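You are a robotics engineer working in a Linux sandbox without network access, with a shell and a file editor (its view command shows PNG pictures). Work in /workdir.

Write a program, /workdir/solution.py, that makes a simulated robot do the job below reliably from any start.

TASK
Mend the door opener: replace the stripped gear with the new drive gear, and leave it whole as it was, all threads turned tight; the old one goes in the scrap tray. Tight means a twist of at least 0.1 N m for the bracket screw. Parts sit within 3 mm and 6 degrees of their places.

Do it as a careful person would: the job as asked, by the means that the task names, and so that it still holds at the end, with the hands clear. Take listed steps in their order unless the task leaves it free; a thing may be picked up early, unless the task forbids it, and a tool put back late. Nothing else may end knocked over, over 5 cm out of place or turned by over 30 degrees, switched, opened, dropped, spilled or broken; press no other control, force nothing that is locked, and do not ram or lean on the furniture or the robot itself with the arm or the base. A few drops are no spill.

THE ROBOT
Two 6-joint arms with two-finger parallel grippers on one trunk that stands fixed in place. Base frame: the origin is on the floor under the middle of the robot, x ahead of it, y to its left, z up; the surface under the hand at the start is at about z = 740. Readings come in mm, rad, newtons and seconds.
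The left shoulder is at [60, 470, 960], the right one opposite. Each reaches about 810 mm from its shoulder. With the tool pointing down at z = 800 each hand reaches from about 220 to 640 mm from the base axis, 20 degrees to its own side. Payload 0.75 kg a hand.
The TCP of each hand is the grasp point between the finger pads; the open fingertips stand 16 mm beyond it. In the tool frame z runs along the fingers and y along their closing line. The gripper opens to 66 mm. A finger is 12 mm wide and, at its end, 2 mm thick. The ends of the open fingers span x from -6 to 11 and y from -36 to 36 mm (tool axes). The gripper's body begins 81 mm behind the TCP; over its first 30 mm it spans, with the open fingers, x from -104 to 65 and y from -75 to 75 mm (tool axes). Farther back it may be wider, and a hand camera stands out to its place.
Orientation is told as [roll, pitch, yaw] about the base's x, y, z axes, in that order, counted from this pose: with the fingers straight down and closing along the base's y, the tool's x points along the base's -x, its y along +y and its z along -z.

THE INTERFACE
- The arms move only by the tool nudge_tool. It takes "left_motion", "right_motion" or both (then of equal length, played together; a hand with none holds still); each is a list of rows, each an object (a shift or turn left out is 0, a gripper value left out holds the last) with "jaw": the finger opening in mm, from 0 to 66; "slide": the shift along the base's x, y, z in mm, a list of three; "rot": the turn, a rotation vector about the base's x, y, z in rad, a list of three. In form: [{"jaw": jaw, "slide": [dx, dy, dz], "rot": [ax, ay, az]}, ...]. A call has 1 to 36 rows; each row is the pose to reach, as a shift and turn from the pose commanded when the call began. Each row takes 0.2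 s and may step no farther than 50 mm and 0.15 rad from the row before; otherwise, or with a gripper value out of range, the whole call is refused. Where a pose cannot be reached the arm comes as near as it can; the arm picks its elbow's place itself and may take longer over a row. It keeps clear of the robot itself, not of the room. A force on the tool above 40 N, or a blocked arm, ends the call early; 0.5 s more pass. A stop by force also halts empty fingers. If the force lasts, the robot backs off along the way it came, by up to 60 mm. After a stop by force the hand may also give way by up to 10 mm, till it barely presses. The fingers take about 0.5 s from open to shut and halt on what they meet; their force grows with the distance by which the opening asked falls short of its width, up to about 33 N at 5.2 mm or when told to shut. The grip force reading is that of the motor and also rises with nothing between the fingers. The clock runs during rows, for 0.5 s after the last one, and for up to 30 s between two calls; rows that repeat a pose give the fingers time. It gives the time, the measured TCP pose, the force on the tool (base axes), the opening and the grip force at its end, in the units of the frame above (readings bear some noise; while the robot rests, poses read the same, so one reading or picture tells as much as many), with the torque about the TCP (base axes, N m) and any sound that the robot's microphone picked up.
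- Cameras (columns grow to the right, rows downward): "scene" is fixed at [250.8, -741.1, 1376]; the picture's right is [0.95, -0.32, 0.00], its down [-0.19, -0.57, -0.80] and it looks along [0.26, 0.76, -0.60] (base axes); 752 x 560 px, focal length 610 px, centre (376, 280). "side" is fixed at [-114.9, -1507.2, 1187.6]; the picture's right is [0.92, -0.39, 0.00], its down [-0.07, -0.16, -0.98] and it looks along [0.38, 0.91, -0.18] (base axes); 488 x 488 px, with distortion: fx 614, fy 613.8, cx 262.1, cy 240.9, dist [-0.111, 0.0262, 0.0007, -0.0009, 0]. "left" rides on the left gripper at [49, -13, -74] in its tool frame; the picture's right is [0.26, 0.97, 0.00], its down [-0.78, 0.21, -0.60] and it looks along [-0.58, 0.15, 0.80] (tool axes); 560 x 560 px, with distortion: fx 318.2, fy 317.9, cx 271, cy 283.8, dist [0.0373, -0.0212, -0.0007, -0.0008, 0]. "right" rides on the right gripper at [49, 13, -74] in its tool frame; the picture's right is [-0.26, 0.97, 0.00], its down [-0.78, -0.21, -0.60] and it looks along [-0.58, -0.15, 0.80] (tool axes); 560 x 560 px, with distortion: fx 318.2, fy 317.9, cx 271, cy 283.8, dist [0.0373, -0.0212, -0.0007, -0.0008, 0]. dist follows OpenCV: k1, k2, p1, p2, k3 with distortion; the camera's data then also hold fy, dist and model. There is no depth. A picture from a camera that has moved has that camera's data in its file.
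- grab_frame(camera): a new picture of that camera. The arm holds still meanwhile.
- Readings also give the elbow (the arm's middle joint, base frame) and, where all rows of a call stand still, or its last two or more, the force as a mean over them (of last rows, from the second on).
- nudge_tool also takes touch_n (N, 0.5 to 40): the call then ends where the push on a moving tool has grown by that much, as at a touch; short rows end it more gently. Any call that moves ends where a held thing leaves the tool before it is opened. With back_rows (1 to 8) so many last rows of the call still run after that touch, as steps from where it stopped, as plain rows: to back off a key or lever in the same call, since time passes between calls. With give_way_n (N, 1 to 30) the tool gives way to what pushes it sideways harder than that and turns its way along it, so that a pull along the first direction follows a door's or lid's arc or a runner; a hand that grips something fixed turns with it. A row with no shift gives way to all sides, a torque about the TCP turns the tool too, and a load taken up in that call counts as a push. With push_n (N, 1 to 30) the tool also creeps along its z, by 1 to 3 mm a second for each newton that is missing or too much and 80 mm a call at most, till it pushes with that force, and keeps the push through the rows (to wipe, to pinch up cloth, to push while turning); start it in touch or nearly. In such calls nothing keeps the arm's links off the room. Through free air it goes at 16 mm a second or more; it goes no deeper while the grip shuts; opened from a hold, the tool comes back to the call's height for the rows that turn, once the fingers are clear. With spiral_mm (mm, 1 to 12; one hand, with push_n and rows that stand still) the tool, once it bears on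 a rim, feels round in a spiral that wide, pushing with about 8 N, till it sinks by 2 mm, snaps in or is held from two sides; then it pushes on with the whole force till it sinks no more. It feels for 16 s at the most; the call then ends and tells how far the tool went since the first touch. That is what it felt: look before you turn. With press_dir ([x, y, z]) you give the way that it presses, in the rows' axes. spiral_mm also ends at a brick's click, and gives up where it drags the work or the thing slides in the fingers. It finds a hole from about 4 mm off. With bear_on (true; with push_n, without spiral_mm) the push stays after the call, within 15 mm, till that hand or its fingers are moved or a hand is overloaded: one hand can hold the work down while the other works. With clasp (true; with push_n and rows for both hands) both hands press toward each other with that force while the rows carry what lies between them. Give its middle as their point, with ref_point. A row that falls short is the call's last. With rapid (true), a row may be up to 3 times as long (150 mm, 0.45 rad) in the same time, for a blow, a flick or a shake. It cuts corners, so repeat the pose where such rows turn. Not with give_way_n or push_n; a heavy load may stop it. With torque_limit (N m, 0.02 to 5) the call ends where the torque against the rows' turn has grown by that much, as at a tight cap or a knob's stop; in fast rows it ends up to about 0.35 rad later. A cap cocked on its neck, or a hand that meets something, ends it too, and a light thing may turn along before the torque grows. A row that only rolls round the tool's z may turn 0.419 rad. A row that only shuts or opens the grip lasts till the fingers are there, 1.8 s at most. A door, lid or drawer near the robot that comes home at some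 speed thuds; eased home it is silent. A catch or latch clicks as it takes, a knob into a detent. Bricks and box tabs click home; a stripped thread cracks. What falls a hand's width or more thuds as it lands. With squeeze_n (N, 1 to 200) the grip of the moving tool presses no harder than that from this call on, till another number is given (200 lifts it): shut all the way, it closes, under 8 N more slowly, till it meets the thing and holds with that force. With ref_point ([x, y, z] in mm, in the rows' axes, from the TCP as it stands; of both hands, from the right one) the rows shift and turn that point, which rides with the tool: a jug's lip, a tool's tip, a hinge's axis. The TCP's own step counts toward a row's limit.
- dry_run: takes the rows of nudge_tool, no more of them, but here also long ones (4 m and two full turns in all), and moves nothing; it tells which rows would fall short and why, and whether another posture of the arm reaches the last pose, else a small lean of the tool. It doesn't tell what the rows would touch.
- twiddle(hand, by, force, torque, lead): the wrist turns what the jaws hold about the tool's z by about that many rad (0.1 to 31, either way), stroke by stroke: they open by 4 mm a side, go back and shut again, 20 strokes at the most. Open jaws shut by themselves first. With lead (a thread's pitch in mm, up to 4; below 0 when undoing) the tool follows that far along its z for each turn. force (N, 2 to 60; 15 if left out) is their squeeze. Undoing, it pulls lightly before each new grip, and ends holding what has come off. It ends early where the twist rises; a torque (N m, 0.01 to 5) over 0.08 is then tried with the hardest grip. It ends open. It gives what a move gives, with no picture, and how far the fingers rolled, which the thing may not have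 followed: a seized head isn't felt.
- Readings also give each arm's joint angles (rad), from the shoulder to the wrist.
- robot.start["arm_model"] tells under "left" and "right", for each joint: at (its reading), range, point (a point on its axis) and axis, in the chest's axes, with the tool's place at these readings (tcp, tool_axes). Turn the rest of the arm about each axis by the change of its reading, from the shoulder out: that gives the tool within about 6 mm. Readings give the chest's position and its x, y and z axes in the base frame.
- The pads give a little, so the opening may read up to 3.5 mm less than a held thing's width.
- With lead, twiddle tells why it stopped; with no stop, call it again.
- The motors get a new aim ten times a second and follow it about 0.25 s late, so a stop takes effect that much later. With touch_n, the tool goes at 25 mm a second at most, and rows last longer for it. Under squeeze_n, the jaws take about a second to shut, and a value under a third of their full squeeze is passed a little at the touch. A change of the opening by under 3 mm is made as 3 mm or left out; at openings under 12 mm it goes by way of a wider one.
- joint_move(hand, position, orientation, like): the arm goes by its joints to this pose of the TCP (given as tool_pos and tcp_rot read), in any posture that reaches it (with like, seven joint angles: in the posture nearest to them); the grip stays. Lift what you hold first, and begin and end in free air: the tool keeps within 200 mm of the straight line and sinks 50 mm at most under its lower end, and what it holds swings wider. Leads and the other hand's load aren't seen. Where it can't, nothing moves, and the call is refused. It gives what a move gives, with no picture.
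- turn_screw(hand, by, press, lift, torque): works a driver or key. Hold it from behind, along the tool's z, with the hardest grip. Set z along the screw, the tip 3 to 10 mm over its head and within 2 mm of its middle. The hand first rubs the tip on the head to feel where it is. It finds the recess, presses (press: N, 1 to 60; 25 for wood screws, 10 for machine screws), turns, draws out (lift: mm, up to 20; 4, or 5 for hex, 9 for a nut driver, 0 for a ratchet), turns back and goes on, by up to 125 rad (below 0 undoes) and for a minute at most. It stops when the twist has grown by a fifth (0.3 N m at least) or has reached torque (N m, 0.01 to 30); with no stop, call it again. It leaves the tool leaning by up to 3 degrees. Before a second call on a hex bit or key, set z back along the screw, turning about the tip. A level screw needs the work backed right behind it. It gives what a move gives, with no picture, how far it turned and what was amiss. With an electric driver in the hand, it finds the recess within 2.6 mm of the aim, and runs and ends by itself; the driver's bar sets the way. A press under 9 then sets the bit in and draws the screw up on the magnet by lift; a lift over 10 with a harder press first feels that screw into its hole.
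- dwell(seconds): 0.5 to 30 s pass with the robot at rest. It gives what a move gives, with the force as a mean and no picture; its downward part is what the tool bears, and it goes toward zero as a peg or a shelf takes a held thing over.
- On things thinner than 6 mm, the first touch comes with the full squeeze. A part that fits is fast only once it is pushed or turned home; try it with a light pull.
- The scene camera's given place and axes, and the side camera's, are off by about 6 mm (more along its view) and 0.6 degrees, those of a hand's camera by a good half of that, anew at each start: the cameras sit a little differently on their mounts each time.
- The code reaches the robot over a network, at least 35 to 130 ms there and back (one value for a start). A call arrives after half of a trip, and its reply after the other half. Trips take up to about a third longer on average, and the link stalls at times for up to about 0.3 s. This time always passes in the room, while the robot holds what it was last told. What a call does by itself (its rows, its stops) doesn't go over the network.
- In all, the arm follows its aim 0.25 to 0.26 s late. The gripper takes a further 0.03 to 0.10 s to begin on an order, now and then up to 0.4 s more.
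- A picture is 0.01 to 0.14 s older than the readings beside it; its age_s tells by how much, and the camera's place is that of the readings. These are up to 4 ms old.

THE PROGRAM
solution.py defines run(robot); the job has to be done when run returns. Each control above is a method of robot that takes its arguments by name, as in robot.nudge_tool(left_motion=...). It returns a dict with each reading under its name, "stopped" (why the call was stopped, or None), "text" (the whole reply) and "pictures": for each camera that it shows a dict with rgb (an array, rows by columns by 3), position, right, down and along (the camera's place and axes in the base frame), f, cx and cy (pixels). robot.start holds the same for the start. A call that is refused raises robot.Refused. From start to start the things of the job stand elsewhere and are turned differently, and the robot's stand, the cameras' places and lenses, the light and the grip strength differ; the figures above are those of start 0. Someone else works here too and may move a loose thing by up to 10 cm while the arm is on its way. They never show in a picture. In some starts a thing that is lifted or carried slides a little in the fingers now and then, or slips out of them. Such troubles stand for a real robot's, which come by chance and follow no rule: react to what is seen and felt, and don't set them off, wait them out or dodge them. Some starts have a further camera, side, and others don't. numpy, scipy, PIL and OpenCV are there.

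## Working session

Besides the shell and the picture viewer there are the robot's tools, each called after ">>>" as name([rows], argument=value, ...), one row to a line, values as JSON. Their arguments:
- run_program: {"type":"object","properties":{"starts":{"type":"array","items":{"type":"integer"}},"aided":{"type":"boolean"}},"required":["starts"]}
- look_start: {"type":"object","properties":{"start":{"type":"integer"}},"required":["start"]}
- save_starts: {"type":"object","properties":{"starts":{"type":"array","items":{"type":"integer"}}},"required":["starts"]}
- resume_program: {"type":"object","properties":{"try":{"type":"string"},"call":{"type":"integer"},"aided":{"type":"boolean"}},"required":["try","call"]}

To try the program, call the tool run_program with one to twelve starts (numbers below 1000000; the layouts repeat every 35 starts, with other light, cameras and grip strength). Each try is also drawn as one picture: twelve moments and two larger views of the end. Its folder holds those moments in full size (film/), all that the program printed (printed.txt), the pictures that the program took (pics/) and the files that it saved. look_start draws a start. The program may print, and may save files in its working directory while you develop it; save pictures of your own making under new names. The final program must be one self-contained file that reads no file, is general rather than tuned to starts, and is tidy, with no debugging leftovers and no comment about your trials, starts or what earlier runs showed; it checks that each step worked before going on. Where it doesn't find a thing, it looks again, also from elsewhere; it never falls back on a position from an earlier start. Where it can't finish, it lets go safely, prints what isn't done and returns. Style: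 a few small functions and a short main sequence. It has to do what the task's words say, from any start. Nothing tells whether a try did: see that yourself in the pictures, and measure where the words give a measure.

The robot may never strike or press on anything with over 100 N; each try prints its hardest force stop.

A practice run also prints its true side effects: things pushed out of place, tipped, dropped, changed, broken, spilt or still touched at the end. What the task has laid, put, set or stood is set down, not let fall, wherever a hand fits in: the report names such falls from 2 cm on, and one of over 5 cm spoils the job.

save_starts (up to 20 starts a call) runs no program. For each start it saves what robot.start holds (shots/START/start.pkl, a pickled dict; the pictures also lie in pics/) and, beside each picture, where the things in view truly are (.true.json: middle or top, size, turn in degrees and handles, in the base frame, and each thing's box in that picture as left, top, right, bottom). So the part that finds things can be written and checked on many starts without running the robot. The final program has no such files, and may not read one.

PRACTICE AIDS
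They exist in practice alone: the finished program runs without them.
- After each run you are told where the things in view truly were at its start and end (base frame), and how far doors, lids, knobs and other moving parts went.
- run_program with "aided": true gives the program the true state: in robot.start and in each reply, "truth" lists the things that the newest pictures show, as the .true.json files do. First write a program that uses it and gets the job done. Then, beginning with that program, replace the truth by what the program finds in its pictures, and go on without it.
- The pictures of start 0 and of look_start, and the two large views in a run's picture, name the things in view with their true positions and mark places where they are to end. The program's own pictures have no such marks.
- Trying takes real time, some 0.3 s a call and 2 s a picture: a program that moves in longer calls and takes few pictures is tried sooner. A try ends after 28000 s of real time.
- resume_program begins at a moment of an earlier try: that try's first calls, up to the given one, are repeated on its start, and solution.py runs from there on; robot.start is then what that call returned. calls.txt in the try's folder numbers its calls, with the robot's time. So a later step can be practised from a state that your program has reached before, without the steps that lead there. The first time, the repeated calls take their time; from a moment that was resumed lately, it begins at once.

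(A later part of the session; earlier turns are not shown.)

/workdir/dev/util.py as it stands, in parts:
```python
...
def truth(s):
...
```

```bash
cd /workdir/dev; cat p/b_things.py p/c_arm.py
```

```text
# ---------------------------------------------------------------- the things
# Each frame has its origin in the middle of the thing's underside; the opener's lies under its shaft.

PLATE = np.vstack([
    line((-60.3, -90, 18), (-60.3, 200, 18), (-1, 0, 0), BLUE, 2),
    line((-60, -90.1, 18), (105, -90.1, 18), (0, -1, 0), BLUE, 2, 4),
    line((-60, 200.9, 18), (105, 200.9, 18), (0, 1, 0), BLUE, 2, 4),
    line((105.1, -90, 48.7), (105.1, 120, 48.7), (1, 0, 0), BLUE),
    line((-75.5, -105, 13), (-75.5, 216, 13), (-1, 0, 0), WOOD, 0, 6),
    line((-75, -105.4, 13), (119, -105.4, 13), (0, -1, 0), WOOD, 0, 6),
    line((-75, 216.3, 13), (119, 216.3, 13), (0, 1, 0), WOOD, 0, 6)])
BRACKET = oblong(20, 72, 3.5, BLUE, 3.5, step=2)
BRACKET = BRACKET[abs(BRACKET[:, 1]) > 43]
HEAD = ring(5.4, 0, -BLUE, n=16)
PINCH = np.array([2., 0, 10])


class Thing:
    """What a thing looks like, how it is held, and where it is."""
    grain, bridge, turns, phases, sure, shown = .1, 6, 2, (0,), .6, .5
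    T = held = None

    def __init__(self, name, size, edges, colour, mark, **more):
        self.name, self.edges, self.colour, self.mark = name, edges, colour, np.array(mark)
        x, y, z = np.array(size) / [2, 2, 1]
        self.patch, self.boxes, self.round = size[:2], [(-x, -y, 0, x, y, z)], x == y
        self.bulk = np.array([(a * x, b * y, 0) for a in (-1, 0, 1) for b in (-1, -.5, 0, .5, 1)
                              if not self.round or a * a + b * b < 1.3])
        self.__dict__.update(more)

    def fit(self, view, T, shift, tilt, reaches=(10, 7, 5, 3, 2, 2), axes=np.eye(3), height=0):
        """The pose near T that fits best, and how well. Shift and tilt are the doubts along and about the axes."""
        view, axes = view.coarser(T[:3, 3], self.grain), np.kron(np.eye(2), axes)
        doubt = axes @ spread(*shift, *tilt, .1) @ axes.T
        found, good, _ = best_fit(fit(view, self.edges, T @ level((0, 0, 0), phase), apply(T, UP * height), doubt,
                                      reaches=reaches) for phase in self.phases)
        if self.round:
            found = found @ level((0, 0, 0), -heading((inv(T) @ found)[:, 0]))
        return found, good * min(1, view.shows(lay(view, self.edges, found)[1]).mean() / self.shown)

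    def guesses(self, view, z):
        """Poses at the height z that the patches of the thing's colour suggest."""
        for patch in view.patches(self.colour, z + self.mark[2], self.patch, self.bridge):
            for yaw in np.linspace(0, 2 * np.pi, 1 if self.round else self.turns, endpoint=False):
                T = patch @ level((0, 0, 0), yaw) @ pose(-self.mark)
                yield T if self.round else level(sweep(view, self.edges, T, 21, count=1)[0][:3, 3], heading(T[:, 0]))

    def search(self, view, z=TABLE, near=None, radius=np.inf):
        """The best fit of the thing, upright at the height z."""
        guesses = [T for T in self.guesses(view, z) if near is None or norm((T - near)[:2, 3]) < radius]
        return best_fit(self.fit(view, T, (20, 20, 6), (.02, .02)) for T in guesses + ([] if near is None else [near]))

    def grips(self):
        """Poses of the hand in the frame of the thing: tilted more and more about the closing line."""
        ways = [(0, 1)] if self.round else [(side * np.pi / 2, sign) for side in (-1, 1) for sign in (-1, 1)]
        return [pose(UP * self.pinch, pointing(yaw, sign * tilt)) @ pose(-PINCH)
                for yaw, sign in ways for tilt in np.arange(0, .6 if self.round else .36, .07)]


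def make_things():
    gear = dict(mark=(0, 0, 12), grain=1.5, seat=34, pinch=22, width=28.4)
    holes = [ring(3.2, 70, -LIGHT, n=8, at=(0, y)) for y in (5, 55)]
    return dict(
        opener=Thing('opener', (40, 144, 0), np.vstack([PLATE, placed(BRACKET, pose(UP * 72))]), blue, (0, 0, 77),
                     bridge=70, sure=.5,
                     boxes=[(-76, -106, 0, 119, 217, 20), (98, -90, 0, 108, 200, 50), (0, 85, 0, 90, 200, 92),
                            (-55, 95, 0, -5, 195, 55), (-22, -72, 0, 22, 72, 82), (-25, -25, 0, 25, 25, 119)]),
        cap=Thing('shaft cap', (25, 25, 17), ring(11.45, 17, RED, 17), red, (0, 0, 12),
                  grain=.5, seat=102, pinch=11, width=22.4),
        sprocket=Thing('sprocket', (48, 48, 17), toothed(20, 25.7, 12, 4, DARK, 4), grey, (0, 0, 3),
                       grain=.6, phases=(0, .13, .26, .39), seat=85, pinch=14, width=22.4),
        bracket=Thing('bracket', (40, 144, 14), BRACKET, blue, (0, 0, 5), grain=.4, bridge=30, seat=72, pinch=7, width=39.8),
        old=Thing('stripped gear', (71, 71, 30), ring(34, 13, WOOD, 13, 48), yellow, **gear),
        new=Thing('new gear', (71, 71, 30), np.vstack([ring(34, 13, WHITE, 13, 48), ring(6.3, 30, -LIGHT, n=12)]), white,
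                  **gear),
        tray=Thing('scrap tray', (110, 130, 28), oblong(55, 65, 28, RED, 28, 14), red, (0, 0, 20), grain=1.5, turns=1),
        block=Thing('screwdriver block', (70, 162, 70), np.vstack([oblong(35, 81, 70, PALE, 0, 3), *holes]), yellow,
                    (0, -60, 197), patch=(34, 34), turns=24, grain=1, sure=.75, shown=.9,
                    boxes=[(-35, -81, 0, 35, 81, 70), (-28, -88, 0, 28, -32, 212)]))
# ---------------------------------------------------------------- the arms

FINGERS = np.array([(2, 28, 8, 9), (2, -28, 8, 9), (2, 0, 8, 9), (0, 38, -30, 22), (0, -38, -30, 22)], float)
BODY = np.array([(0, 50, -85, 28), (0, -50, -85, 28), (47, 0, -84, 25), (-80, 0, -105, 28), (-45, 0, -110, 28),
                 (0, 0, -135, 45), (0, 0, -195, 42)], float)


def finger_outline(gap):
    parts = []
    for s in (-1, 1):
        near, far = np.array([8.9, s * (gap / 2 + 1.3), 16]), np.array([-1.2, s * gap / 2, 16])
        back, flank = np.array([-14.7, s * 4.1, -40]), np.array([4., s * 9.05, -20])
        parts += [line(far + [1, 0, 0], far + [9, 0, 0], (0, -s, 0), -LIGHT, 0, .5),
                  line(far + .05 * back, far + .9 * back, (0, -s, 0), -LIGHT, 0, 2.5),
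                  line(near + .1 * flank, near + .8 * flank, (1, 0, .5), -LIGHT, 0, 1.6)]
    return np.vstack(parts)


def finger_bulk(gap, side):
    corners = np.array([(-1.2, 0, 16), (8.9, 0, 16), (8.9, 1.5, 16), (-27, 7, -55), (17, 7, -55), (18, 24, -30),
                        (-20, 40, -45)])
    return (corners + [0, gap / 2, 0]) * [1, side, 1]


class Arm:
    """An arm's model, that model's errors as learnt from pictures, and the arm's moves."""
    JOINTS = [0, 1, 3, 4, 5, 6]
    FRICTION = np.array([.003, .015, .003, .002, .002, .002])
    REACH = 592

    def __init__(self, bench, name):
        self.bench, self.name, self.side = bench, name, 1 if name == 'left' else -1
        model, chest = bench.now['arm_model'][name], np.array(bench.now['chest position'])
        self.zero, axes, points = (np.array(model[key])[self.JOINTS] for key in ('at', 'axis', 'point'))
        self.axes, self.points = axes / norm(axes, axis=1)[:, None], points + chest
        self.rest = pose(model['tcp'] + chest, turn(turn_of(np.transpose(model['tool_axes']))))
        self.shoulder = self.points[1]
        self.mount = inv(self.reading()) @ View(bench.now['pictures'][name]).T
        self.bias, self.doubt = np.zeros(9), spread(.02, .04, .04, .06, .05, .02, 10, 10, 4)
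        self.sag, self.seen_at = np.array([0, .018, .006, 0, 0, 0]), self.joints()
        self.aim, self.load = None, None
        self.home = pose((300, 400 * self.side, 1060), pointing(0))

    def get(self, key):
        return np.array(self.bench.now[f'{self.name}_{key}'])

    def joints(self):
        return self.get('joint angles')[self.JOINTS]

    def wrist(self):
        return self.joints()[5] * np.sign(self.axes[5] @ self.rest[:3, 2])

    def reading(self):
        return pose(self.get('tool_pos'), Rotation.from_euler('xyz', self.get('tcp_rot')).as_matrix() @ DOWN)

    def forward(self, q):
        """The model's tool pose and Jacobian at the joint angles q."""
        T, axes, points = np.eye(4), [], []
        for axis, point, R in zip(self.axes, self.points, turn(self.axes * (q - self.zero)[:, None])):
            axes.append(T[:3, :3] @ axis)
            points.append(apply(T, point))
            T = T @ pose(point - R @ point, R)
        T = T @ self.rest
        return T, np.vstack([np.cross(axes, T[:3, 3] - points).T, np.transpose(axes)])

    def reading_at(self, q):
        return self.forward(q)[0] @ inv(self.forward(self.joints())[0]) @ self.reading()

    def joints_at(self, reading, q):
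        T = reading @ inv(self.reading()) @ self.forward(self.joints())[0]
        for _ in range(60):
            now, J = self.forward(q)
            d = np.linalg.solve(J, gap_to(now, T))
            q = q + d / max(1., abs(d).max() / .3)
            q[2] = max(q[2], .05)
            if abs(d).max() < 1e-5:
                return q
        raise Failed('a place is out of reach')

    def true(self, q=None):
        """Where the tool really is at the joint readings q."""
        return pose(self.bias[6:]) @ self.reading_at((self.joints() if q is None else q) + self.bias[:6])

    def solve(self, T, q, shoulder=None):
        """Joint readings for the true pose T; with the shoulder's angle given, the tool's lean gives way."""
        q = self.joints_at(pose(-self.bias[6:]) @ T, q + self.bias[:6]) - self.bias[:6]
        if shoulder is not None:
            q[1], weight = shoulder, np.array([1, 1, 1, 30, 30, 30.])
            for _ in range(4):
                J = np.delete(self.forward(q + self.bias[:6])[1], 1, 1) * weight[:, None]
                q += np.insert(np.linalg.lstsq(J, gap_to(self.true(q), T) * weight, rcond=None)[0], 1, 0)
        return q

    # seeing

    def calibrate(self):
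        """Correct the camera's mount from the outline of the fingers."""
        view, E = View(self.bench.picture(self.name), self.mount), finger_outline(self.get('finger_gap'))
        T, good, _ = best_fit(fit(view, E, np.eye(4), PINCH, spread(5, 5, 5, .005, .005, .005),
                                  pose(apply(T, PINCH) - PINCH), least=4) for T in sweep(view, E, np.eye(4), 40, 2))
        say('calibrate', self.name, T[:3, 3], good)  #D
        if good > .85:
            self.mount = inv(T) @ self.mount
        return good > .85

    def view(self):
        """A new picture. Where it shows the opener, that corrects the arm's model."""
        view, opener = View(self.bench.picture(self.name), self.true() @ self.mount), self.bench.opener
        for side in (-1, 1):
            view.hide(apply(self.true(), finger_bulk(self.get('finger_gap'), side)))
        view.located = opener.T is not None and self.locate(view, opener.edges, opener.T)
        self.bench.note(self, view)  #D
        return view

    def locate(self, view, E, where):
        q, tool = self.joints(), self.true()
        drift = .0005 + abs(q - self.seen_at)[[0, 1, 2, 2, 2, 5]] * [.012, .012, .012, .012, .012, .0024]
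        doubt = self.doubt + spread(*drift, .2, .2, .2)
        H = np.hstack([self.forward(q + self.bias[:6])[1], np.eye(6)[:, :3]])
        S = H @ doubt @ H.T + spread(.1, .1, .1, .001, .001, .001)
        guesses = sweep(view, E, where, 60, 3, 4) if np.trace(S[:3, :3]) > 16 else []
        T, good, left = best_fit(fit(view, E, where, tool[:3, 3], S, guess) for guess in guesses + [where])
        target, gain = where @ inv(T) @ tool, doubt @ H.T @ inv(S)
        say('  locate', self.name, gap_to(tool, target)[:3], np.degrees(gap_to(tool, target)[3:]), good, np.sqrt(np.diag(left))[:3])  #D
        if good < .45:
            return False
        for _ in range(3):
            self.bias = self.bias + gain @ gap_to(self.true(), target)
        self.doubt, self.seen_at = doubt - gain @ (S - left) @ gain.T, q
        view.T = self.true() @ self.mount
        return True

    # planning

    def stretch(self, T):
        """From the shoulder to the wrist."""
        return T[:3, 3] - 200 * T[:3, 2] - self.shoulder

    def twist(self, T):
        """The hand's yaw, counted from the arm's own heading."""
        return heading(turn(-UP * heading(self.stretch(T))) @ np.cross(T[:3, 1], UP))

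    def between(self, A, B, shares):
        """Poses on the straight way from A to B, turning the way that the wrist can."""
        yaw = UP * (self.twist(B) - self.twist(A) + heading(self.stretch(B)) - heading(self.stretch(A)))
        rest = turn_of(turn(-yaw) @ B[:3, :3] @ A[:3, :3].T)
        return [pose(A[:3, 3] * (1 - s) + B[:3, 3] * s, turn(yaw * s) @ turn(rest * s) @ A[:3, :3]) for s in shares]

    def within_reach(self, T):
        v = self.stretch(T)
        excess = 1 - np.sqrt((self.REACH - 12) ** 2 - v[2] ** 2) / norm(v[:2])
        return pose(-max(excess, 0) * v * [1, 1, 0]) @ T

    def clearance(self, T, whole=True):
        """How far the forearm and the hand stay from all things; if whole, also the fingers and their load."""
        v = self.stretch(T)
        rise = UP - v * v[2] / (v @ v)
        elbow = v / 2 + rise / norm(rise) * np.sqrt(max(303 ** 2 - v @ v / 4, 0))
        balls = np.vstack([BODY, FINGERS]) if whole else BODY
        if whole and self.load:
            balls = np.vstack([balls, np.pad(apply(self.load.held, self.load.bulk), ((0, 0), (0, 1)))])
        P = np.vstack([apply(T, balls[:, :3]), self.shoulder + np.linspace(v, elbow, 7)])
        return (self.bench.distance(P, self.load) - np.r_[balls[:, 3], np.full(7, 32)]).min()

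    def room(self, T, whole=True):
        return min(self.clearance(T, whole), 3 * (self.REACH - norm(self.stretch(T))))

    def over(self, T, least=30):
        """The lowest pose above T from which the hand can move sideways."""
        return next((raised(T, h) for h in range(least, 220, 5) if self.clearance(raised(T, h)) > 10), raised(T, least))

    def route(self, A, B):
        """The lowest clear way from A to B."""
        best, enough = (-np.inf, None), min(self.room(A) - 1, self.room(B) - 1, 15)
        for z in range(TABLE + 40, 1120, 30):
            stops = [A, *(self.within_reach(raised(T, z - T[2, 3])) for T in (A, B) if T[2, 3] < z), B]
            room = min(self.room(T) for P, Q in zip(stops, stops[1:])
                       for T in self.between(P, Q, np.linspace(0, 1, 3 + int(norm(gap_to(P, Q)[:3]) / 20))))
            best = max(best, (room, stops), key=first)
            if room >= enough:
                break
        say('  route', self.name, [T[:3, 3].round() for T in best[1]], 'room', best[0], enough)  #D
        return best[1][1:]

    # moving

    def sync(self):
        """Command the pose that the arm is in, so that the commanded pose is known."""
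        self.aim = self.reading_at(self.joints() - self.sag)
        self.bench.call('joint_move', hand=self.name, position=self.aim[:3, 3].tolist(),
                        orientation=Rotation.from_matrix(self.aim[:3, :3] @ DOWN).as_euler('xyz').tolist(),
                        like=np.insert(self.joints(), 2, 0).tolist())

    def send(self, steps, jaw=None, **options):
        """Play shifts and turns from the commanded pose. Tells whether they ran to their end."""
        grip = {} if jaw is None else {'jaw': jaw}
        rows = [dict(slide=d[:3].tolist(), rot=d[3:].tolist(), **grip) for d in steps]
        stopped = self.bench.call('nudge_tool', **{self.name + '_motion': rows}, **options)['stopped']
        self.aim = moved(self.aim, steps[-1])
        if stopped:
            say('STOPPED', stopped, self.true()[:3, 3], self.get('finger_gap'))  #D
            self.sync()
        return not stopped

    def go(self, T, step=25., stiff=False, free=True):
        """Move straight to the true pose T, leading each joint by its sag and friction."""
        start, now = self.joints(), self.true()
        half = self.between(now, T, [.5])[0]
        n = int(max(1, np.ceil(norm(gap_to(now, T)[:3]) / step), np.ceil(norm(gap_to(now, half)[3:]) / .055)))
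        shares = np.r_[.5, 1:n, n - .3, n - .08, n] / n if n > 1 else [1]
        aims, q, way = [], start, np.zeros(6)
        for P in self.between(now, T, shares):
            last, q = q, self.solve(P, q, start[1] if stiff else None)
            way = np.clip(way + (q - last) / .004, -1, 1)
            aims.append(self.reading_at(q - self.sag + self.FRICTION * way))
        if not self.follow(aims + aims[-1:]):
            return False
        if free:
            off = self.joints() - self.joints_at(self.aim, self.joints())
            slid = (abs(way) == 1) & ((self.joints() - start) * way > .005)
            seen = np.where(slid, off + self.FRICTION * way, np.clip(self.sag, off - self.FRICTION, off + self.FRICTION))
            self.sag = self.sag + .3 * (seen - self.sag)
        return True

    def follow(self, aims):
        return all(self.send([gap_to(self.aim, A) for A in aims[k:k + 24]]) for k in range(0, len(aims), 24))

    def settle(self, T, tolerance=1., tries=3):
        for _ in range(tries):
            d = gap_to(self.true(), T)
            if norm(d[:3] * [1, 1, .6]) > tolerance or norm(d[3:]) > .025:
                self.go(T, stiff=abs(self.solve(T, self.joints())[1] - self.joints()[1]) < .015)

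    def travel(self, T):
        """Go to T round all that is known to stand in the way. The other arm makes room first."""
        for arm in self.bench.arms:
            if arm is not self and arm.true()[1, 3] * arm.side < 350:
                arm.travel_alone(arm.home)
        self.travel_alone(T)

    def travel_alone(self, T):
        for stop in self.route(self.true(), T):
            if not self.go(stop, 25 if self.load else 35):
                raise Failed(f'the {self.name} arm was stopped on its way')

    def roll(self, angle, wait=0, **options):
        n = int(np.ceil(abs(angle) / .4)) or 1
        return self.send([np.r_[0, 0, 0, self.aim[:3, 2] * angle * k / n] for k in [0] * wait + [*range(1, n + 1)]],
                         **options)

    def jaw(self, gap, rows=2, **options):
        return self.send([np.zeros(6)] * rows, gap, **options)

    def press(self, way, force, depth):
        """Push along way in small steps until the tool bears that force or has been led that deep."""
        for _ in range(int(depth / 3)):
            if -self.get('ft_force') @ way > force:
                break
            self.send([np.r_[way * 3, 0, 0, 0]])
        return -self.get('ft_force') @ way > force
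```

```bash
cd /workdir/dev; cat p/d_bench.py p/e_move.py p/f_carry.py p/y_main.py
```

```text
# ---------------------------------------------------------------- the bench

PLATFORM = 180, 838


class Bench:
    """The robot, the things before it, and the bare table as far as it has been seen."""

    def __init__(self, robot):
        self.robot, self.now, self.things = robot, robot.start, make_things()
        self.__dict__.update(self.things)
        self.left, self.right = self.arms = Arm(self, 'left'), Arm(self, 'right')
        self.table = np.zeros(MAP.shape[:2], bool)

    def call(self, name, **arguments):
        reply = getattr(self.robot, name)(**arguments)
        if 'left_tool_pos' in reply:
            self.now = reply
        return reply

    def picture(self, camera):
        return self.call('grab_frame', camera=camera)['pictures'][camera]

    def distance(self, P, *ignored):
        """How far the points P are from the nearest thing, or from the robot's own platform."""
        least = norm(np.maximum(P[:, ::2] - PLATFORM, 0), axis=1)
        for thing in self.things.values():
            if thing.T is not None and thing not in ignored:
                p = ((P - thing.T[:3, 3]) @ thing.T[:3, :3])[:, None]
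                low, high = np.hsplit(np.array(thing.boxes), 2)
                d = np.maximum(low - p, p - high)
                least = np.minimum(least, (norm(np.maximum(d, 0), axis=2) + np.minimum(d.max(2), 0)).min(1))
        return least

    def seat(self, part):
        return raised(self.opener.T, part.seat)

    def scene(self):
        view = View(self.picture('scene'))
        self.note(None, view)  #D
        return view

    def lookouts(self, thing):
        """Pictures from ever more places, those nearest to the thing's last place first."""
        yield self.scene()
        places = [(arm, pose((330, y * arm.side, 1050), pointing(0, tilt)))
                  for y in (130, 400, 260) for arm in self.arms for tilt in (0, .45)]
        if thing.T is not None:
            places.sort(key=lambda place: abs(place[1][1, 3] - thing.T[1, 3]))
        for arm, T in places:
            arm.travel(T)
            yield arm.view()
            yield self.scene()

    def find(self, thing, views=()):
        """Find a thing that stands on the table, in these views or else in new ones."""
        for view in itertools.chain(views, self.lookouts(thing)):
            self.map_table(view)
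            T, good = thing.search(view)
            say('find', thing.name, None if T is None else T[:3, 3], good)  #D
            if good > thing.sure:
                thing.T = raised(flat(T), TABLE - T[2, 3])
                return
        raise Failed(f'the {thing.name} was not found')

    def map_table(self, view):
        self.table |= cv2.morphologyEx(brown(*view.plan(TABLE)).astype(np.uint8), cv2.MORPH_CLOSE, np.ones((7, 7))) > 0


def survey(bench):
    """Find all things, and fit each arm's model to the opener."""
    views = [View(bench.now['pictures']['scene'])]
    for arm in bench.arms:
        arm.sync()
        arm.go(pose([*arm.true()[:2, 3], arm.home[2, 3]], pointing(0)), 35)
        for shift in ((0, 0, 0), (80, 0, 0), (40, 70, 0), (40, -70, 0)):
            arm.go(pose(shift) @ arm.home, 35)
            if arm.calibrate():
                break
    views.append(bench.scene())
    bench.find(bench.opener, views)
    for arm in bench.arms:
        for shift in ((-50, 0, 290), (-90, 40, 290), (-30, -40, 290), (-70, 0, 290)):
            T = pose(apply(bench.opener.T, shift) + [0, 30 * arm.side, 0], pointing(0))
            arm.travel(arm.within_reach(T))
            view = arm.view()
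            if view.located:
                views.insert(0, view)
                break
        else:
            raise Failed(f'the {arm.name} hand does not see the opener')
    for view in views:
        bench.map_table(view)
    for thing in (bench.block, bench.tray, bench.new):
        bench.find(thing, views)
    for part in (bench.cap, bench.sprocket, bench.bracket, bench.old):
        part.T = bench.seat(part)
# ---------------------------------------------------------------- choosing a grip and a place

def on_shaft(bench, T):
    return norm((T - bench.opener.T)[:2, 3]) < 8 and T[2, 3] > TABLE + 25


def stance(arm, part, grip, T, any_yaw):
    """The cost of holding a part at T with this grip, and the part's pose at the best yaw."""
    bench, best = arm.bench, (np.inf, T)
    ahead = heading(T[:3, 3] - arm.shoulder) - heading(-grip[:, 0])
    lift = TABLE + 130 - T[2, 3] if on_shaft(bench, T) else 40
    for option in [level(T[:3, 3], ahead + yaw) for yaw in sorted(np.arange(-5, 6) * .35, key=abs)] if any_yaw else [T]:
        hand = option @ grip
        cost = 50 * lean(hand) + 4 * arm.twist(hand) ** 2
        if cost < best[0] and abs(arm.twist(hand)) < 2.3 and norm(arm.stretch(raised(hand, lift))) < arm.REACH:
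            room = min(arm.room(hand, False), arm.room(raised(hand, lift), False))
            if not on_shaft(bench, T) and not part.round:
                room = min(room, bench.distance(apply(option, part.bulk - UP * 15), part, bench.sprocket).min() - 8)
            best = min(best, (cost + 2 * max(15 - room, 0) + 6 * max(3 - room, 0), option), key=first)
    return best


def holds(bench, part, T, any_yaw):
    """For each arm and grip: the cost, the arm, the grip and the part's pose."""
    return [(cost, arm, grip, P) for arm in bench.arms for grip in part.grips()
            for cost, P in [stance(arm, part, grip, T, any_yaw)]]


def free_spot(bench, part, trips):
    """The cost and pose of the best bare place for the part.

    Each trip names a part, the trip's other end, and that part's height over the place.
    """
    inside = 2 * cv2.distanceTransform(bench.table.astype(np.uint8), cv2.DIST_L2, 3)[::6, ::6].ravel()
    P = np.c_[MAP[::6, ::6].reshape(-1, 2), np.full(len(inside), TABLE)]
    P = P[(inside > 42) & (bench.distance(P, part) > part.patch[0] / 2 + 20)]
    ends = [(thing, z, sorted(holds(bench, thing, T, thing.round), key=first)) for thing, T, z in trips]
    best = 1e5, None
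    for p in sorted(P, key=lambda p: norm(p - bench.opener.T[:3, 3])):
        away = p - bench.opener.T[:3, 3]
        cost = norm(away) / 12 + max(away[0], 0) / 6 + sum(ways[0][0] for _, _, ways in ends)
        for thing, z, ways in ends:
            extra = np.inf
            for there, arm, grip, _ in ways:
                if there < ways[0][0] + min(extra, best[0] - cost, 30):
                    extra = min(extra, there - ways[0][0] + stance(arm, thing, grip, level(p + UP * z), True)[0])
            cost += min(extra, 1e6)
        best = min(best, (cost, level(p)), key=first)
    say('spot', part.name, best[0], None if best[1] is None else best[1][:3, 3])  #D
    return best


def choose(bench, part, goal):
    """The arm, the grip and the part's two poses for one trip to the goal, or to a stop on the way."""
    def cheapest(goal):
        ends = holds(bench, part, part.T, part.round), holds(bench, part, goal, part.round or not on_shaft(bench, goal))
        return min(((a[0] + b[0], *a[1:], b[3]) for a, b in zip(*ends)), key=first)

    cost, *way = cheapest(goal)
    if cost > 50:
        relay, stop = free_spot(bench, part, [(part, part.T, 0), (part, goal, 0)])
        if relay < cost - 10 and norm((stop - part.T)[:3, 3]) > 30:
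            cost, *way = cheapest(stop)
    say('choose', part.name, way[0].name, 'cost', cost, 'tilt', np.degrees(lean(way[1])), [(T[:3, 3].round(), round(way[0].twist(T @ way[1]), 2), round(way[0].clearance(T @ way[1], False))) for T in way[2:]])  #D
    if cost == np.inf:
        raise Failed(f'the {part.name} is out of reach')
    return way
# ---------------------------------------------------------------- moving a part

class Missed(Exception):
    """An attempt went wrong in a way that another one may mend."""


def spot(arm, part):
    """Look for the part close to where it should be, and note its place. Tells whether it was seen."""
    view, bench = arm.view(), arm.bench
    if on_shaft(bench, part.T):
        T, good = part.fit(view, part.T, (2, 2, 3), (.01, .01), (5, 3, 2, 2))
        say('spot on shaft', part.name, gap_to(part.T, T)[:3], np.degrees(gap_to(part.T, T)[3:]), good); tell(bench, part.name)  #D
        return view.located and good > part.sure and norm(gap_to(part.T, T)[:3]) < 4
    T, good = part.search(view, part.T[2, 3], part.T, 130)
    say('spot', part.name, gap_to(part.T, T)[:3], np.degrees(gap_to(part.T, T)[3:]), good); tell(bench, part.name)  #D
    if good > part.sure:
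        part.T = flat(T)
    return good > part.sure


def holding(arm, part):
    return abs(arm.get('finger_gap') - part.width) < 3


def take(arm, part, grip, start):
    """Pinch the part and lift it clear."""
    arm.jaw(min(part.width + 24, 64), 1)
    arm.travel(arm.over(start @ grip, 40))
    if not spot(arm, part):
        raise Missed(f'the {part.name} is not where it was')
    if norm((part.T - start)[:2, 3]) > 20:
        raise Missed(f'the {part.name} has moved')
    start = level(part.T[:3, 3], heading((start if part.round else part.T)[:, 0]))
    arm.settle(arm.over(start @ grip), 2)
    arm.go(raised(start @ grip, 2), 8)
    arm.settle(start @ grip, 1.3)
    arm.jaw(0, 3, squeeze_n=200)
    say('pinched', part.name, gap_to(start @ grip, arm.true())[:3], arm.get('finger_gap'), arm.get('ft_force'))  #D
    arm.load, part.held = part, inv(arm.true()) @ start
    part.held[1, 3] = 0
    for _ in range(3):
        if holding(arm, part) and arm.clearance(arm.true()) < 6 or arm.true()[2, 3] < (start @ grip)[2, 3] + 15:
            arm.go(raised(arm.over(start @ grip), 4), 6, free=False)
    if not holding(arm, part):
        raise Missed(f'the {part.name} is not in the hand')


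def in_hand(arm, part):
    """Note how the part sits in the fingers now."""
    view, tool = arm.view(), arm.true()
    axes = turn(UP * heading(np.cross(tool[:3, 1], UP)))
    T, good = part.fit(view, tool @ part.held, (3, .7, 3), (.01, .07), axes=axes, height=part.pinch)
    say('in hand', part.name, gap_to(part.held, inv(tool) @ T)[:3], np.degrees(gap_to(part.held, inv(tool) @ T)[3:]), good, 'at', T[:3, 3], arm.get('finger_gap')); tell(arm.bench, part.name)  #D
    if good > .45:
        part.held = inv(tool) @ T


def put(arm, part, grip, goal):
    """Bring the held part over the goal, lower it until it rests, and let go."""
    arm.travel(arm.over(goal @ grip))
    in_hand(arm, part)
    if not holding(arm, part):
        raise Missed(f'the {part.name} has slipped out')
    hand = pose(goal[:3, 3] - (goal @ grip @ part.held)[:3, 3]) @ goal @ grip
    arm.settle(arm.over(hand))
    say('over', gap_to(arm.over(hand), arm.true())[:3], np.degrees(gap_to(arm.over(hand), arm.true())[3:]))  #D
    arm.go(raised(hand, 2), 5, free=False)
    say('low', gap_to(hand, arm.true())[:3], arm.get('ft_force'))  #D
    arm.press(-UP, 7, 15)
    say('pressed', gap_to(hand, arm.true())[:3], arm.get('ft_force'))  #D
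    if arm.true()[2, 3] > hand[2, 3] + 9:
        arm.go(arm.over(hand), 8, free=False)
        raise Missed(f'the {part.name} does not go down')
    part.T = goal
    release(arm, part)


def release(arm, part):
    arm.jaw(min(part.width + 20, 64))
    arm.load = None
    arm.go(arm.over(arm.true(), 40), 12, free=False)


def move(bench, part, goal):
    """Move a part to the goal and see that it is there."""
    for _ in range(6):
        arm, grip, start, end = choose(bench, part, goal)
        take(arm, part, grip, start)
        put(arm, part, grip, end)
        if spot(arm, part) and norm((end - goal)[:3, 3]) < 1:
            return
    raise Failed(f'the {part.name} could not be moved')
def park(bench, part, *riders):
    """Set a part down on the bare table, where the riders can later be laid on it."""
    _, place = free_spot(bench, part, [(part, part.T, 0)] + [(rider, rider.T, 17) for rider in riders])
    if place is None:
        raise Failed(f'there is no room for the {part.name}')
    move(bench, part, place)


def refit(bench, part):
    move(bench, part, bench.seat(part))


def plan(bench):
    return [('find the things', survey),
            ('take off the cap', park, bench.cap),
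            ('take off the sprocket', park, bench.sprocket, bench.bracket),
            ('put the sprocket back', refit, bench.sprocket),
            ('put the cap back', refit, bench.cap),
            ]
```

```bash
cd /workdir/dev; cat p/harness.py mp.py; echo ------; cat x.py; echo ------; cat x1.py; echo -----; cat nt.py vw.py lg.py
```

```text
# ---- development harness
import zlib, base64, pickle, traceback, time
np.set_printoptions(precision=2, suppress=True, linewidth=220)
DEV = {}


def say(*a):
    a = ['%4d %5.0f' % (DEV['n'], DEV['bench'].now['clock']), *[('%.2f' % x if isinstance(x, float) else x) for x in a]]
    print(*a, file=open('say.txt', 'a'))
    if str(a[1]).startswith(('## end', '## FAIL')):
        print(*a)


def tell(bench, *names):
    """truth as the newest reply has it"""
    for t in DEV.get('truth', []):
        if any(n in t['name'] for n in names):
            say('   *', t['name'], t.get('centre'), t.get('yaw'), t.get('tilt'))


def run(robot):
    import copy
    states, log, notes = {}, [], []
    DEV['n'] = 0

    def keep(step):
        b = DEV['bench']
        robot_, b.robot = b.robot, None
        now, b.now = b.now, {k: v for k, v in b.now.items() if k not in ('pictures', 'truth', 'text', 'arm_model')}
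        if step >= 0 or DEV['n'] not in states:
            states[DEV['n']] = zlib.compress(pickle.dumps((step, DEV['n'], dump(b))))
        b.robot, b.now = robot_, now

    def dump(b):
        things = {k: {a: getattr(t, a) for a in ('T', 'held', 'extra') if hasattr(t, a)} for k, t in b.things.items()}
        arms = [{k: v for k, v in a.__dict__.items() if k not in ('bench', 'load')} for a in b.arms]
        loads = [[k for k, t in b.things.items() if t is a.load] for a in b.arms]
        return things, arms, loads, np.packbits(b.table), b.now

    plain = Bench.call

    def call(self, name, **kw):
        keep(-1)
        DEV['n'] += 1
        reply = plain(self, name, **kw)
        if 'truth' in reply:
            DEV['truth'] = reply['truth']
        log.append((DEV['n'], name, kw, {k: v for k, v in reply.items() if k != 'pictures'}))
        return reply

    def note(self, arm, view):
        pic = dict(rgb=cv2.imencode('.png', view.rgb[..., :3].astype(np.uint8))[1], f=view.f, c=view.c, dist=view.dist, T=view.T,
                   hidden=np.packbits(view.hidden))
        notes.append(dict(n=DEV['n'], cam=arm.name if arm else 'scene', pic=pic, tool=arm.true() if arm else None,
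                          gap=arm.get('finger_gap') if arm else None, truth=DEV.get('truth'),
                          things={k: (t.T, t.held) for k, t in self.things.items()}))
    Bench.call, Bench.note = call, note
    first = 0
    if STATE:
        first, DEV['n'], (things, arms, loads, table, now) = pickle.loads(zlib.decompress(base64.b64decode(STATE)))
        init, Arm.__init__ = Arm.__init__, lambda self, bench, name: None
        bench = Bench(robot)
        for k, d in things.items():
            bench.things[k].__dict__.update(d)
        for a, d, load in zip(bench.arms, arms, loads):
            a.__dict__.update(d, bench=bench, load=bench.things[load[0]] if load else None)
        bench.table = np.unpackbits(table)[:bench.table.size].reshape(bench.table.shape).astype(bool)
        if 'left_tool_pos' not in bench.now:
            bench.now = now
    else:
        bench = Bench(robot)
    DEV['bench'] = bench
    k = first
    try:
        steps = plan(bench)
        for k, (text, action, *args) in enumerate(steps):
            if 0 <= first <= k < LAST:
                keep(k)
                say('##', k, text)
                t0 = time.process_time()
                action(bench, *args)
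        k = min(LAST, len(steps))
        if first >= 0: keep(k)
        say('## end', k, 'cpu', time.process_time())
        if 'extra' in globals():
            extra(bench)
    except Exception:
        print(traceback.format_exc()[-200:]); say(traceback.format_exc())
        say('## FAILED in', k)
    finally:
        pickle.dump(log, open('log.pkl', 'wb'))
        pickle.dump(notes, open('notes.pkl', 'wb'))
        pickle.dump(states, open('states.pkl', 'wb'))
"""mp.py [last=N] [from=RUN:START:STEP|cCALL] [x=extra] [final]"""
import zlib,sys,pickle,base64,glob,re
o=dict(a.split('=') if '=' in a else (a,1) for a in sys.argv[1:]); state=None
src='\n\n'.join(open(f).read().rstrip('\n')+'\n' for f in sorted(glob.glob('/workdir/dev/p/[a-y]_*.py')))
if 'final' in o:
    src=''.join(l for l in src.splitlines(True) if not l.rstrip().endswith('#D'))+'\n\n'+open('/workdir/dev/p/z_run.py').read()
else:
    if 'from' in o:
        r,st,k=o['from'].split(':'); d=glob.glob(f'/workdir/runs/{int(r):03d}_start{st}')[0]
        n,s=[(n,s) for n,s in pickle.load(open(d+'/states.pkl','rb')).items() if (n==int(k[1:]) if k[0]=='c' else pickle.loads(zlib.decompress(s))[0]==int(k))][0]
        state=base64.b64encode(s if k[0]!='c' else zlib.compress(pickle.dumps((-1,*pickle.loads(zlib.decompress(s))[1:])))).decode(); print('resume',d.split('/')[-1],'call',n)
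    if 'x' in o: src+='\n\n'+open(f"/workdir/dev/{o['x']}.py").read()
    src+=open('/workdir/dev/p/harness.py').read()+f"\nSTATE = {state!r}\nLAST = {o.get('last',99)}\n"
open(o.get('out','/workdir/solution.py'),'w').write(src); compile(src,'s','exec')
------
def say(r):
    t = [l for l in r['text'].split('\n') if not l.startswith(('left_', 'right_', 'chest', 'clock', 'left joints', 'right joints'))]
    print('   >' * bool(t), ' | '.join(t)[:600])


def rel(arm, d, n=1, rot=(0, 0, 0), hold=1, **kw):
    rows = [np.r_[d, rot] * (k + 1.) / n for k in range(n)]
    return arm.send(rows + rows[-1:] * hold, **kw)


def things(bot, *names):
    r = bot.call('grab_frame', camera='scene')
    for t in r.get('truth', []) if isinstance(r.get('truth'), list) else r.get('truth', {}).get('things', []):
        if any(n in t['name'] for n in names):
            print('   *', {k: v for k, v in t.items() if k not in ('box', 'size')})


def seen(arm, *names):
    r = arm.bot.call('grab_frame', camera=arm.name)
    print('   *', [(t['name'][:12], t.get('centre'), t['yaw'], t.get('tilt')) for t in r['truth'] if any(n in t['name'] for n in names)])


def reach(arm, T, E, W, up=30):
    arm.go(raised(T, up)); arm.locate(E, W); arm.settle(raised(T, up), 1, 2)
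    arm.go(T, speed=8); arm.settle(T, 1, 3)


def screws(bot):
    r = bot.call('grab_frame', camera='scene')
    r2 = bot.call('grab_frame', camera='side')
    out = {}
    for t in r['truth'] + r2['truth']:
        if t['name'] == 'bracket screw':
            out[tuple(t['centre'])] = (t['yaw'], t['tilt'])
    return out


def spun(T, angle):
    return T @ pose(R=turn(UP * angle))


def stroke(arm, c, z, way, **kw):
    """way -1 undoes"""
    def at(h):
        x = arm.true()[:3, 0]
        return upright(c + [0, 0, h], np.arctan2(-x[1], -x[0]))
    arm.jaw(21, 1)
    arm.go(at(z + 9), free=False)
    arm.roll(-way * 2.8 - arm.wrist()); a = arm.true()[:3, 3] - c
    arm.go(at(z), speed=5, free=False); b = arm.true()[:3, 3] - c; f = arm.get('ft_force')
    r = arm.roll(way * 2.8 - arm.wrist(), wait=3, jaw=0, **kw)
    print(a, b, f, arm.true()[:3, 3] - c, arm.get('ft_force'), 'M', arm.get('moment')[2], 'gap', arm.get('finger_gap'), r['stopped'], end=' ')
    say(r)
------
def extra(b):
    part = b.sprocket
    arm, grip, start, end = choose(b, part, b.seat(part))
    take(arm, part, grip, start)
    arm.travel(arm.over(end @ grip))
    for trial, off in enumerate([(0, 0), (0, 0), (1.5, -1.5), (-1.5, 1.5), (2, 2)]):
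        in_hand(arm, part)
        hand = pose(end[:3, 3] + [*off, 0] - (end @ grip @ part.held)[:3, 3]) @ end @ grip
        arm.settle(arm.over(hand))
        say('over', off, gap_to(arm.over(hand), arm.true())[:3])
        arm.go(raised(hand, 2), 5, free=False)
        for k in range(10):
            d = gap_to(arm.true(), hand); F = arm.get('ft_force')
            say('   ', -d[:3], F)
            if d[2] > -2: break
            push = np.r_[1.5 * d[:2], -3 if F[2] < 10 else 0, 0, 0, 0]
            arm.send([push] * 2)
        arm.go(raised(arm.over(hand), 4), 6, free=False)
-----
import pickle,glob,sys
exec(''.join(open(f).read()+'\n' for f in sorted(glob.glob('/workdir/dev/p/[a-y]_*.py'))))
from util import sheet,truth,start
np.set_printoptions(precision=2,suppress=True,linewidth=220)
def say(*a): pass
def rundirs(r): return sorted(glob.glob(f'/workdir/runs/{r:03d}_*'))
def rundir(r,s=None): return [d for d in rundirs(r) if s is None or d.endswith(f'start{s}')][0]
def load(d):
    out=[]
    for n in pickle.load(open(d+'/notes.pkl','rb')):
        p=n['pic']; v=View.__new__(View); im=cv2.imdecode(p['rgb'],1).astype(np.float32); v.rgb=np.dstack([im,1.5*im.max(2)-im.min(2)]); v.img=cv2.GaussianBlur(v.rgb,(0,0),.8)
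        v.f,v.c,v.dist,v.T=p['f'],p['c'],p['dist'],p['T']; v.hidden=np.unpackbits(p['hidden'])[:v.rgb[...,0].size].reshape(v.rgb.shape[:2])
        v.n,v.cam,v.tool,v.gap,v.truth,v.things=n['n'],n['cam'],n['tool'],n['gap'],n['truth'],n['things']; out.append(v)
    return out
def bgr(v): return v.rgb.astype(np.uint8)[...,2::-1].copy()
def draw(v,E,T,im=None,col=(0,255,0),k=1):
    im=bgr(v) if im is None else im
    for u in lay(v,E,T)[1]: cv2.circle(im,tuple(((u+.5)*k).astype(int).clip(-9999,9999)),1,col,-1)
    return im
def label(im,t): cv2.putText(im,str(t),(4,18),0,.6,(255,0,255),2); return im
def top(v,c,z,half,px=400,step=10):
    g=np.linspace(-half,half,px); X,Y=np.meshgrid(g,-g); P=np.stack([X+c[0],Y+c[1],0*X+z],-1); u=v.project(P).astype(np.float32)
    im=cv2.remap(v.rgb,u[...,0],u[...,1],cv2.INTER_CUBIC).clip(0,255).astype(np.uint8)[...,2::-1].copy()
    for a in np.arange(-(half//step)*step,half,step):
        for b in np.arange(-(half//step)*step,half,step):
            cv2.circle(im,(int((a+half)/2/half*(px-1)+.5),int((b+half)/2/half*(px-1)+.5)),2 if a==0 or b==0 else 1,(0,255,0),-1)
    return im
import zlib
def benches(d):
    """per call: a bench with its state"""
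    for n,s in sorted(pickle.load(open(d+'/states.pkl','rb')).items()):
        _,_,(things,arms,loads,table,now)=pickle.loads(zlib.decompress(s))
        b=Bench.__new__(Bench); b.things=make_things(); b.__dict__.update(b.things); b.now=now; b.arms=[]
        for k,dd in things.items(): b.things[k].__dict__.update(dd)
        for dd,l in zip(arms,loads):
            a=Arm.__new__(Arm); a.__dict__.update(dd,bench=b,load=b.things[l[0]] if l else None); b.arms.append(a)
        b.left,b.right=b.arms; b.table=np.unpackbits(table)[:MAP[...,0].size].reshape(MAP.shape[:2]).astype(bool)
        yield n,b
"""vw.py run start thing index-slice [size]: crops round the thing with its outline"""
from nt import *
r,s,k=int(sys.argv[1]),sys.argv[2],sys.argv[3]; ims=[]; half=int(sys.argv[5]) if len(sys.argv)>5 else 110
for d in ([rundir(r,int(x)) for x in s.split(',')] if s!='all' else rundirs(r)):
    V=load(d); t=make_things()[k]
    sel=[v for v in V if v.n in map(int,sys.argv[4][1:].split(','))] if sys.argv[4][0]=='n' else eval('V['+sys.argv[4]+']')
    for v in sel:
        T=v.things[k][0]
        if v.things[k][1] is not None and v.gap is not None and abs(v.gap-getattr(t,'width',0))<3: T=v.tool@v.things[k][1]
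        u=v.project(T[:3,3]).clip(0,560); x,y=(u-half).astype(int); K=380/2/half
        big=draw(v,t.edges,T,cv2.resize(bgr(v),None,fx=K,fy=K,interpolation=cv2.INTER_CUBIC),k=K)
        big=cv2.copyMakeBorder(big,600,600,600,600,0); ims.append(label(big[600+int(y*K):600+int(y*K)+380,600+int(x*K):600+int(x*K)+380].copy(),f"{d.split('start')[1]}:{v.n}"))
sheet(ims,min(len(ims),5),'/workdir/dev/a.png')
import pickle,glob,sys,numpy as np
np.set_printoptions(precision=2,suppress=True,linewidth=220)
a=sys.argv[1:]
d=glob.glob(f'/workdir/runs/{int(a[0]):03d}_start{a[1]}')[0]
for i,n,kw,r in pickle.load(open(d+'/log.pkl','rb')):
    if not int(a[2])<=i<=int(a[3]): continue
    h='left' if 'left_motion' in kw or kw.get('hand')=='left' else 'right'
    if h+'_tool_pos' not in r or n=='grab_frame': print(i,n,kw); continue
    m=kw.get(h+'_motion',[{}])
    t=[l for l in r['text'].split('\n') if not l.startswith(('left_', 'right_', 'chest', 'clock','truth'))]
    print(i,h[0],len(m),np.array(m[-1].get('slide',[])).round(0),m[-1].get('jaw'),'->',np.array(r[h+'_tool_pos']),'F',np.array(r[h+'_ft_force']),'gap',r[h+'_finger_gap'],' '.join(t)[:200])
```

```bash
cd /workdir/dev; for f in e16 e15 e22 e21; do echo "--- $f"; cat $f.py; done; cat util.py; python3 -c "
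from util import *
import json
for t in truth(0): print({k:v for k,v in t.items() if k!='box'})"
```

```text
--- e16
def main(bot, L, R):
    c = np.array([400., -40, 0]); W = pose(c); E = np.vstack([PLATE, BRACKET, HEADS])
    head = c + [0, -58, 820]
    def yaw():
        t = bot.call('grab_frame', camera='side')['truth']
        return [t['yaw'] for t in t if t['name'] == 'bracket screw' and abs(t['centre'][1] - head[1]) < 20]
    def frame():
        tip = apply(inv(R.true()), head - [0, 0, 3]); a = tip / norm(tip)
        return pose(tip, turn(np.cross(UP, a)))
    way = -1
    for lean in (19, 15, 11, 7):
        G = frame(); z = (R.true() @ G)[:3, 2]
        now = np.arccos(-z[2]); ax = np.cross(z, -UP); ax /= norm(ax)
        A = R.aim @ G; rot = ax * (now - np.radians(lean))
        R.send([gap_to(R.aim, pose(A[:3, 3], turn(rot * s) @ A[:3, :3]) @ inv(G)) for s in (.25, .5, .75, 1, 1)])
        bot.mark(lean)
        for k in range(6):
            G = frame(); A = R.aim @ G
            r = R.send([gap_to(R.aim, A @ pose(R=turn(UP * .33 * way * s)) @ inv(G)) for s in (.25, .5, .75, 1, 1)])
            z = (R.true() @ G)[:3, 2]; M = R.get('moment') @ R.true()[:3, 2]
            print(lean, 'lean %.1f' % np.degrees(np.arccos(-z[2])), G[:3, 3], 'F %.1f' % (-R.get('ft_force') @ z), 'M %.2f' % M, yaw(), r['stopped'])
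            if abs(M) > .4: break
        way = -way
--- e15
def main(bot, L, R):
    c = np.array([400., -40, 0]); W = pose(c); E = np.vstack([PLATE, BRACKET, HEADS])
    head = c + [0, -58, 820]
    v = View(bot.picture('right'), R.mount)
    tip = v.on_plane(np.array([290., 136.5]), 149.5); print('tip', tip)
    a = tip / norm(tip)
    G = pose(tip, turn(np.cross(UP, a)))           # driver frame in tool
    def yaw():
        return [t['yaw'] for t in bot.call('grab_frame', camera='right')['truth'] if t['name'] == 'bracket screw' and abs(t['centre'][1] - head[1]) < 20]
    rad = (head - R.shoulder) * [1, 1, 0]; rad /= norm(rad)
    lean = turn(np.cross(UP, -rad) * np.radians(24))
    def at(h, y): return pose(head, lean) @ upright([0, 0, h], y) @ inv(G)
    def show(tag):
        T = R.true() @ G
        print(tag, 'tip', T[:3, 3] - head, 'F %.1f' % (-R.get('ft_force') @ T[:3, 2]), 'M %.2f' % (R.get('moment') @ R.true()[:3, 2]), 'gap', R.get('finger_gap'), bot.now['stopped'], yaw())
    R.go(at(12, .9), speed=10); R.locate(E, W); R.settle(at(6, .9)); R.locate(E, W); R.settle(at(5, .9)); show('over')
    for h in (1, -3, -6):
        R.go(at(h, .9), free=False); show(h)
    for k in range(4):
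        R.send([np.r_[lean @ [0, 0, -4], 0, 0, 0]] * 2); show('press')
        if -R.get('ft_force') @ R.true()[:3, 2] > 9: break
    bot.mark('pressed')
    for k in range(22):
        A = R.aim @ G
        T = A @ pose(R=turn(UP * .1)) @ inv(G)
        r = R.send([gap_to(R.aim, T) * s for s in (.5, 1, 1)]); say(r); show(k)
        if R.get('moment') @ R.true()[:3, 2] < -.6: break
    bot.picture('side')
--- e22
def main(bot, L, R):
    c = np.array([400., -40, 0]); W = pose(c); E = np.vstack([PLATE])
    G = inv(R.true()) @ pose([398.3, -42.6, 866.7], turn(UP * .015))
    def at(d, z, yaw=0): return pose(c + [*d, z], turn(UP * np.radians(yaw))) @ inv(G)
    def show(tag):
        t = [t for t in bot.call('grab_frame', camera='right')['truth'] if 'bracket' in t['name']]
        T = R.true() @ G
        print(tag, T[:3, 3] - c, '%.1f' % np.degrees(np.arctan2(T[1, 0], T[0, 0])), 'F', R.get('ft_force'), [(t['centre'], t['yaw'], t['tilt']) for t in t], bot.now['stopped'])
    for d, yaw in (((0, 0), 0), ((1.5, 0), 1.5), ((0, 2.5), -3), ((-3., 0), 5)):
        R.go(at(d, 860, yaw), speed=8); R.settle(at(d, 857, yaw)); show(('over', d, yaw))
        R.go(at(d, 830, yaw), speed=4, free=False); show('in')
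        if (R.true() @ G)[2, 3] < 848:
            R.go(at((0, 0), 809, yaw), speed=3, free=False); show('down')
            if yaw:
                R.roll(np.radians(yaw) * 2, wait=1); show('swing')
        R.go(at((0, 0), 875, yaw), speed=8, free=False)
--- e21
def main(bot, L, R):
    c = np.array([400., -40, 0]); W = pose(c); E = np.vstack([PLATE])
    G = inv(R.true()) @ pose([401, -39.3, 867])
    def at(d, z, yaw=0): return pose(c + [*d, z], turn(UP * yaw)) @ inv(G)
    def show(tag):
        t = [t for t in bot.call('grab_frame', camera='scene')['truth'] if t['name'] == 'stripped gear']
        print(tag, (R.true() @ G)[:3, 3] - c, 'F', R.get('ft_force'), [(t['centre'], t['yaw'], t['tilt']) for t in t], bot.now['stopped'])
    for d, yaw in (((0, 0), 0), ((1.5, 0), .05), ((0, 2.5), .1), ((-3.5, 0), .15)):
        R.go(at(d, 860, yaw), speed=8); R.settle(at(d, 857, yaw)); show(('over', d))
        R.go(at(d, 842, yaw), speed=4, free=False); show('in')
        if (R.true() @ G)[2, 3] < 848:
            R.go(at((0, 0), 770, yaw), speed=6, free=False); show('down')
            R.go(at((0, 0), 865, yaw), speed=8, free=False)
        else:
            r = R.send([np.zeros(6)] * 2, push_n=6, spiral_mm=6); say(r); show('spiral')
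            R.go(at((0, 0), 865, yaw), speed=8, free=False)
import json,pickle,numpy as np,cv2
def truth(s):
    th={}
    for c in ['scene','right','left','side']:
        try:
            for t in json.load(open(f'/workdir/shots/{s}/pics/000_{c}.true.json'))['things']:
                key=t['name']
                if key in th and th[key].get('centre')!=t.get('centre'): key=key+' b'
                th.setdefault(key,t)
        except FileNotFoundError: pass
    return th
def start(s): return pickle.load(open(f'/workdir/shots/{s}/start.pkl','rb'))
def sheet(ims,cols,path,size=None):
    if size: ims=[cv2.resize(i,size,interpolation=cv2.INTER_AREA) for i in ims]
    h=max(i.shape[0] for i in ims); w=max(i.shape[1] for i in ims)
    rows=(len(ims)+cols-1)//cols
    out=np.zeros((rows*h,cols*w,3),np.uint8)
    for k,i in enumerate(ims): out[k//cols*h:k//cols*h+i.shape[0],k%cols*w:k%cols*w+i.shape[1]]=i
    cv2.imwrite(path,out)Traceback (most recent call last):
  File "<string>", line 4, in <module>
    for t in truth(0): print({k:v for k,v in t.items() if k!='box'})
                                             ^^^^^^^
AttributeError: 'str' object has no attribute 'items'
```

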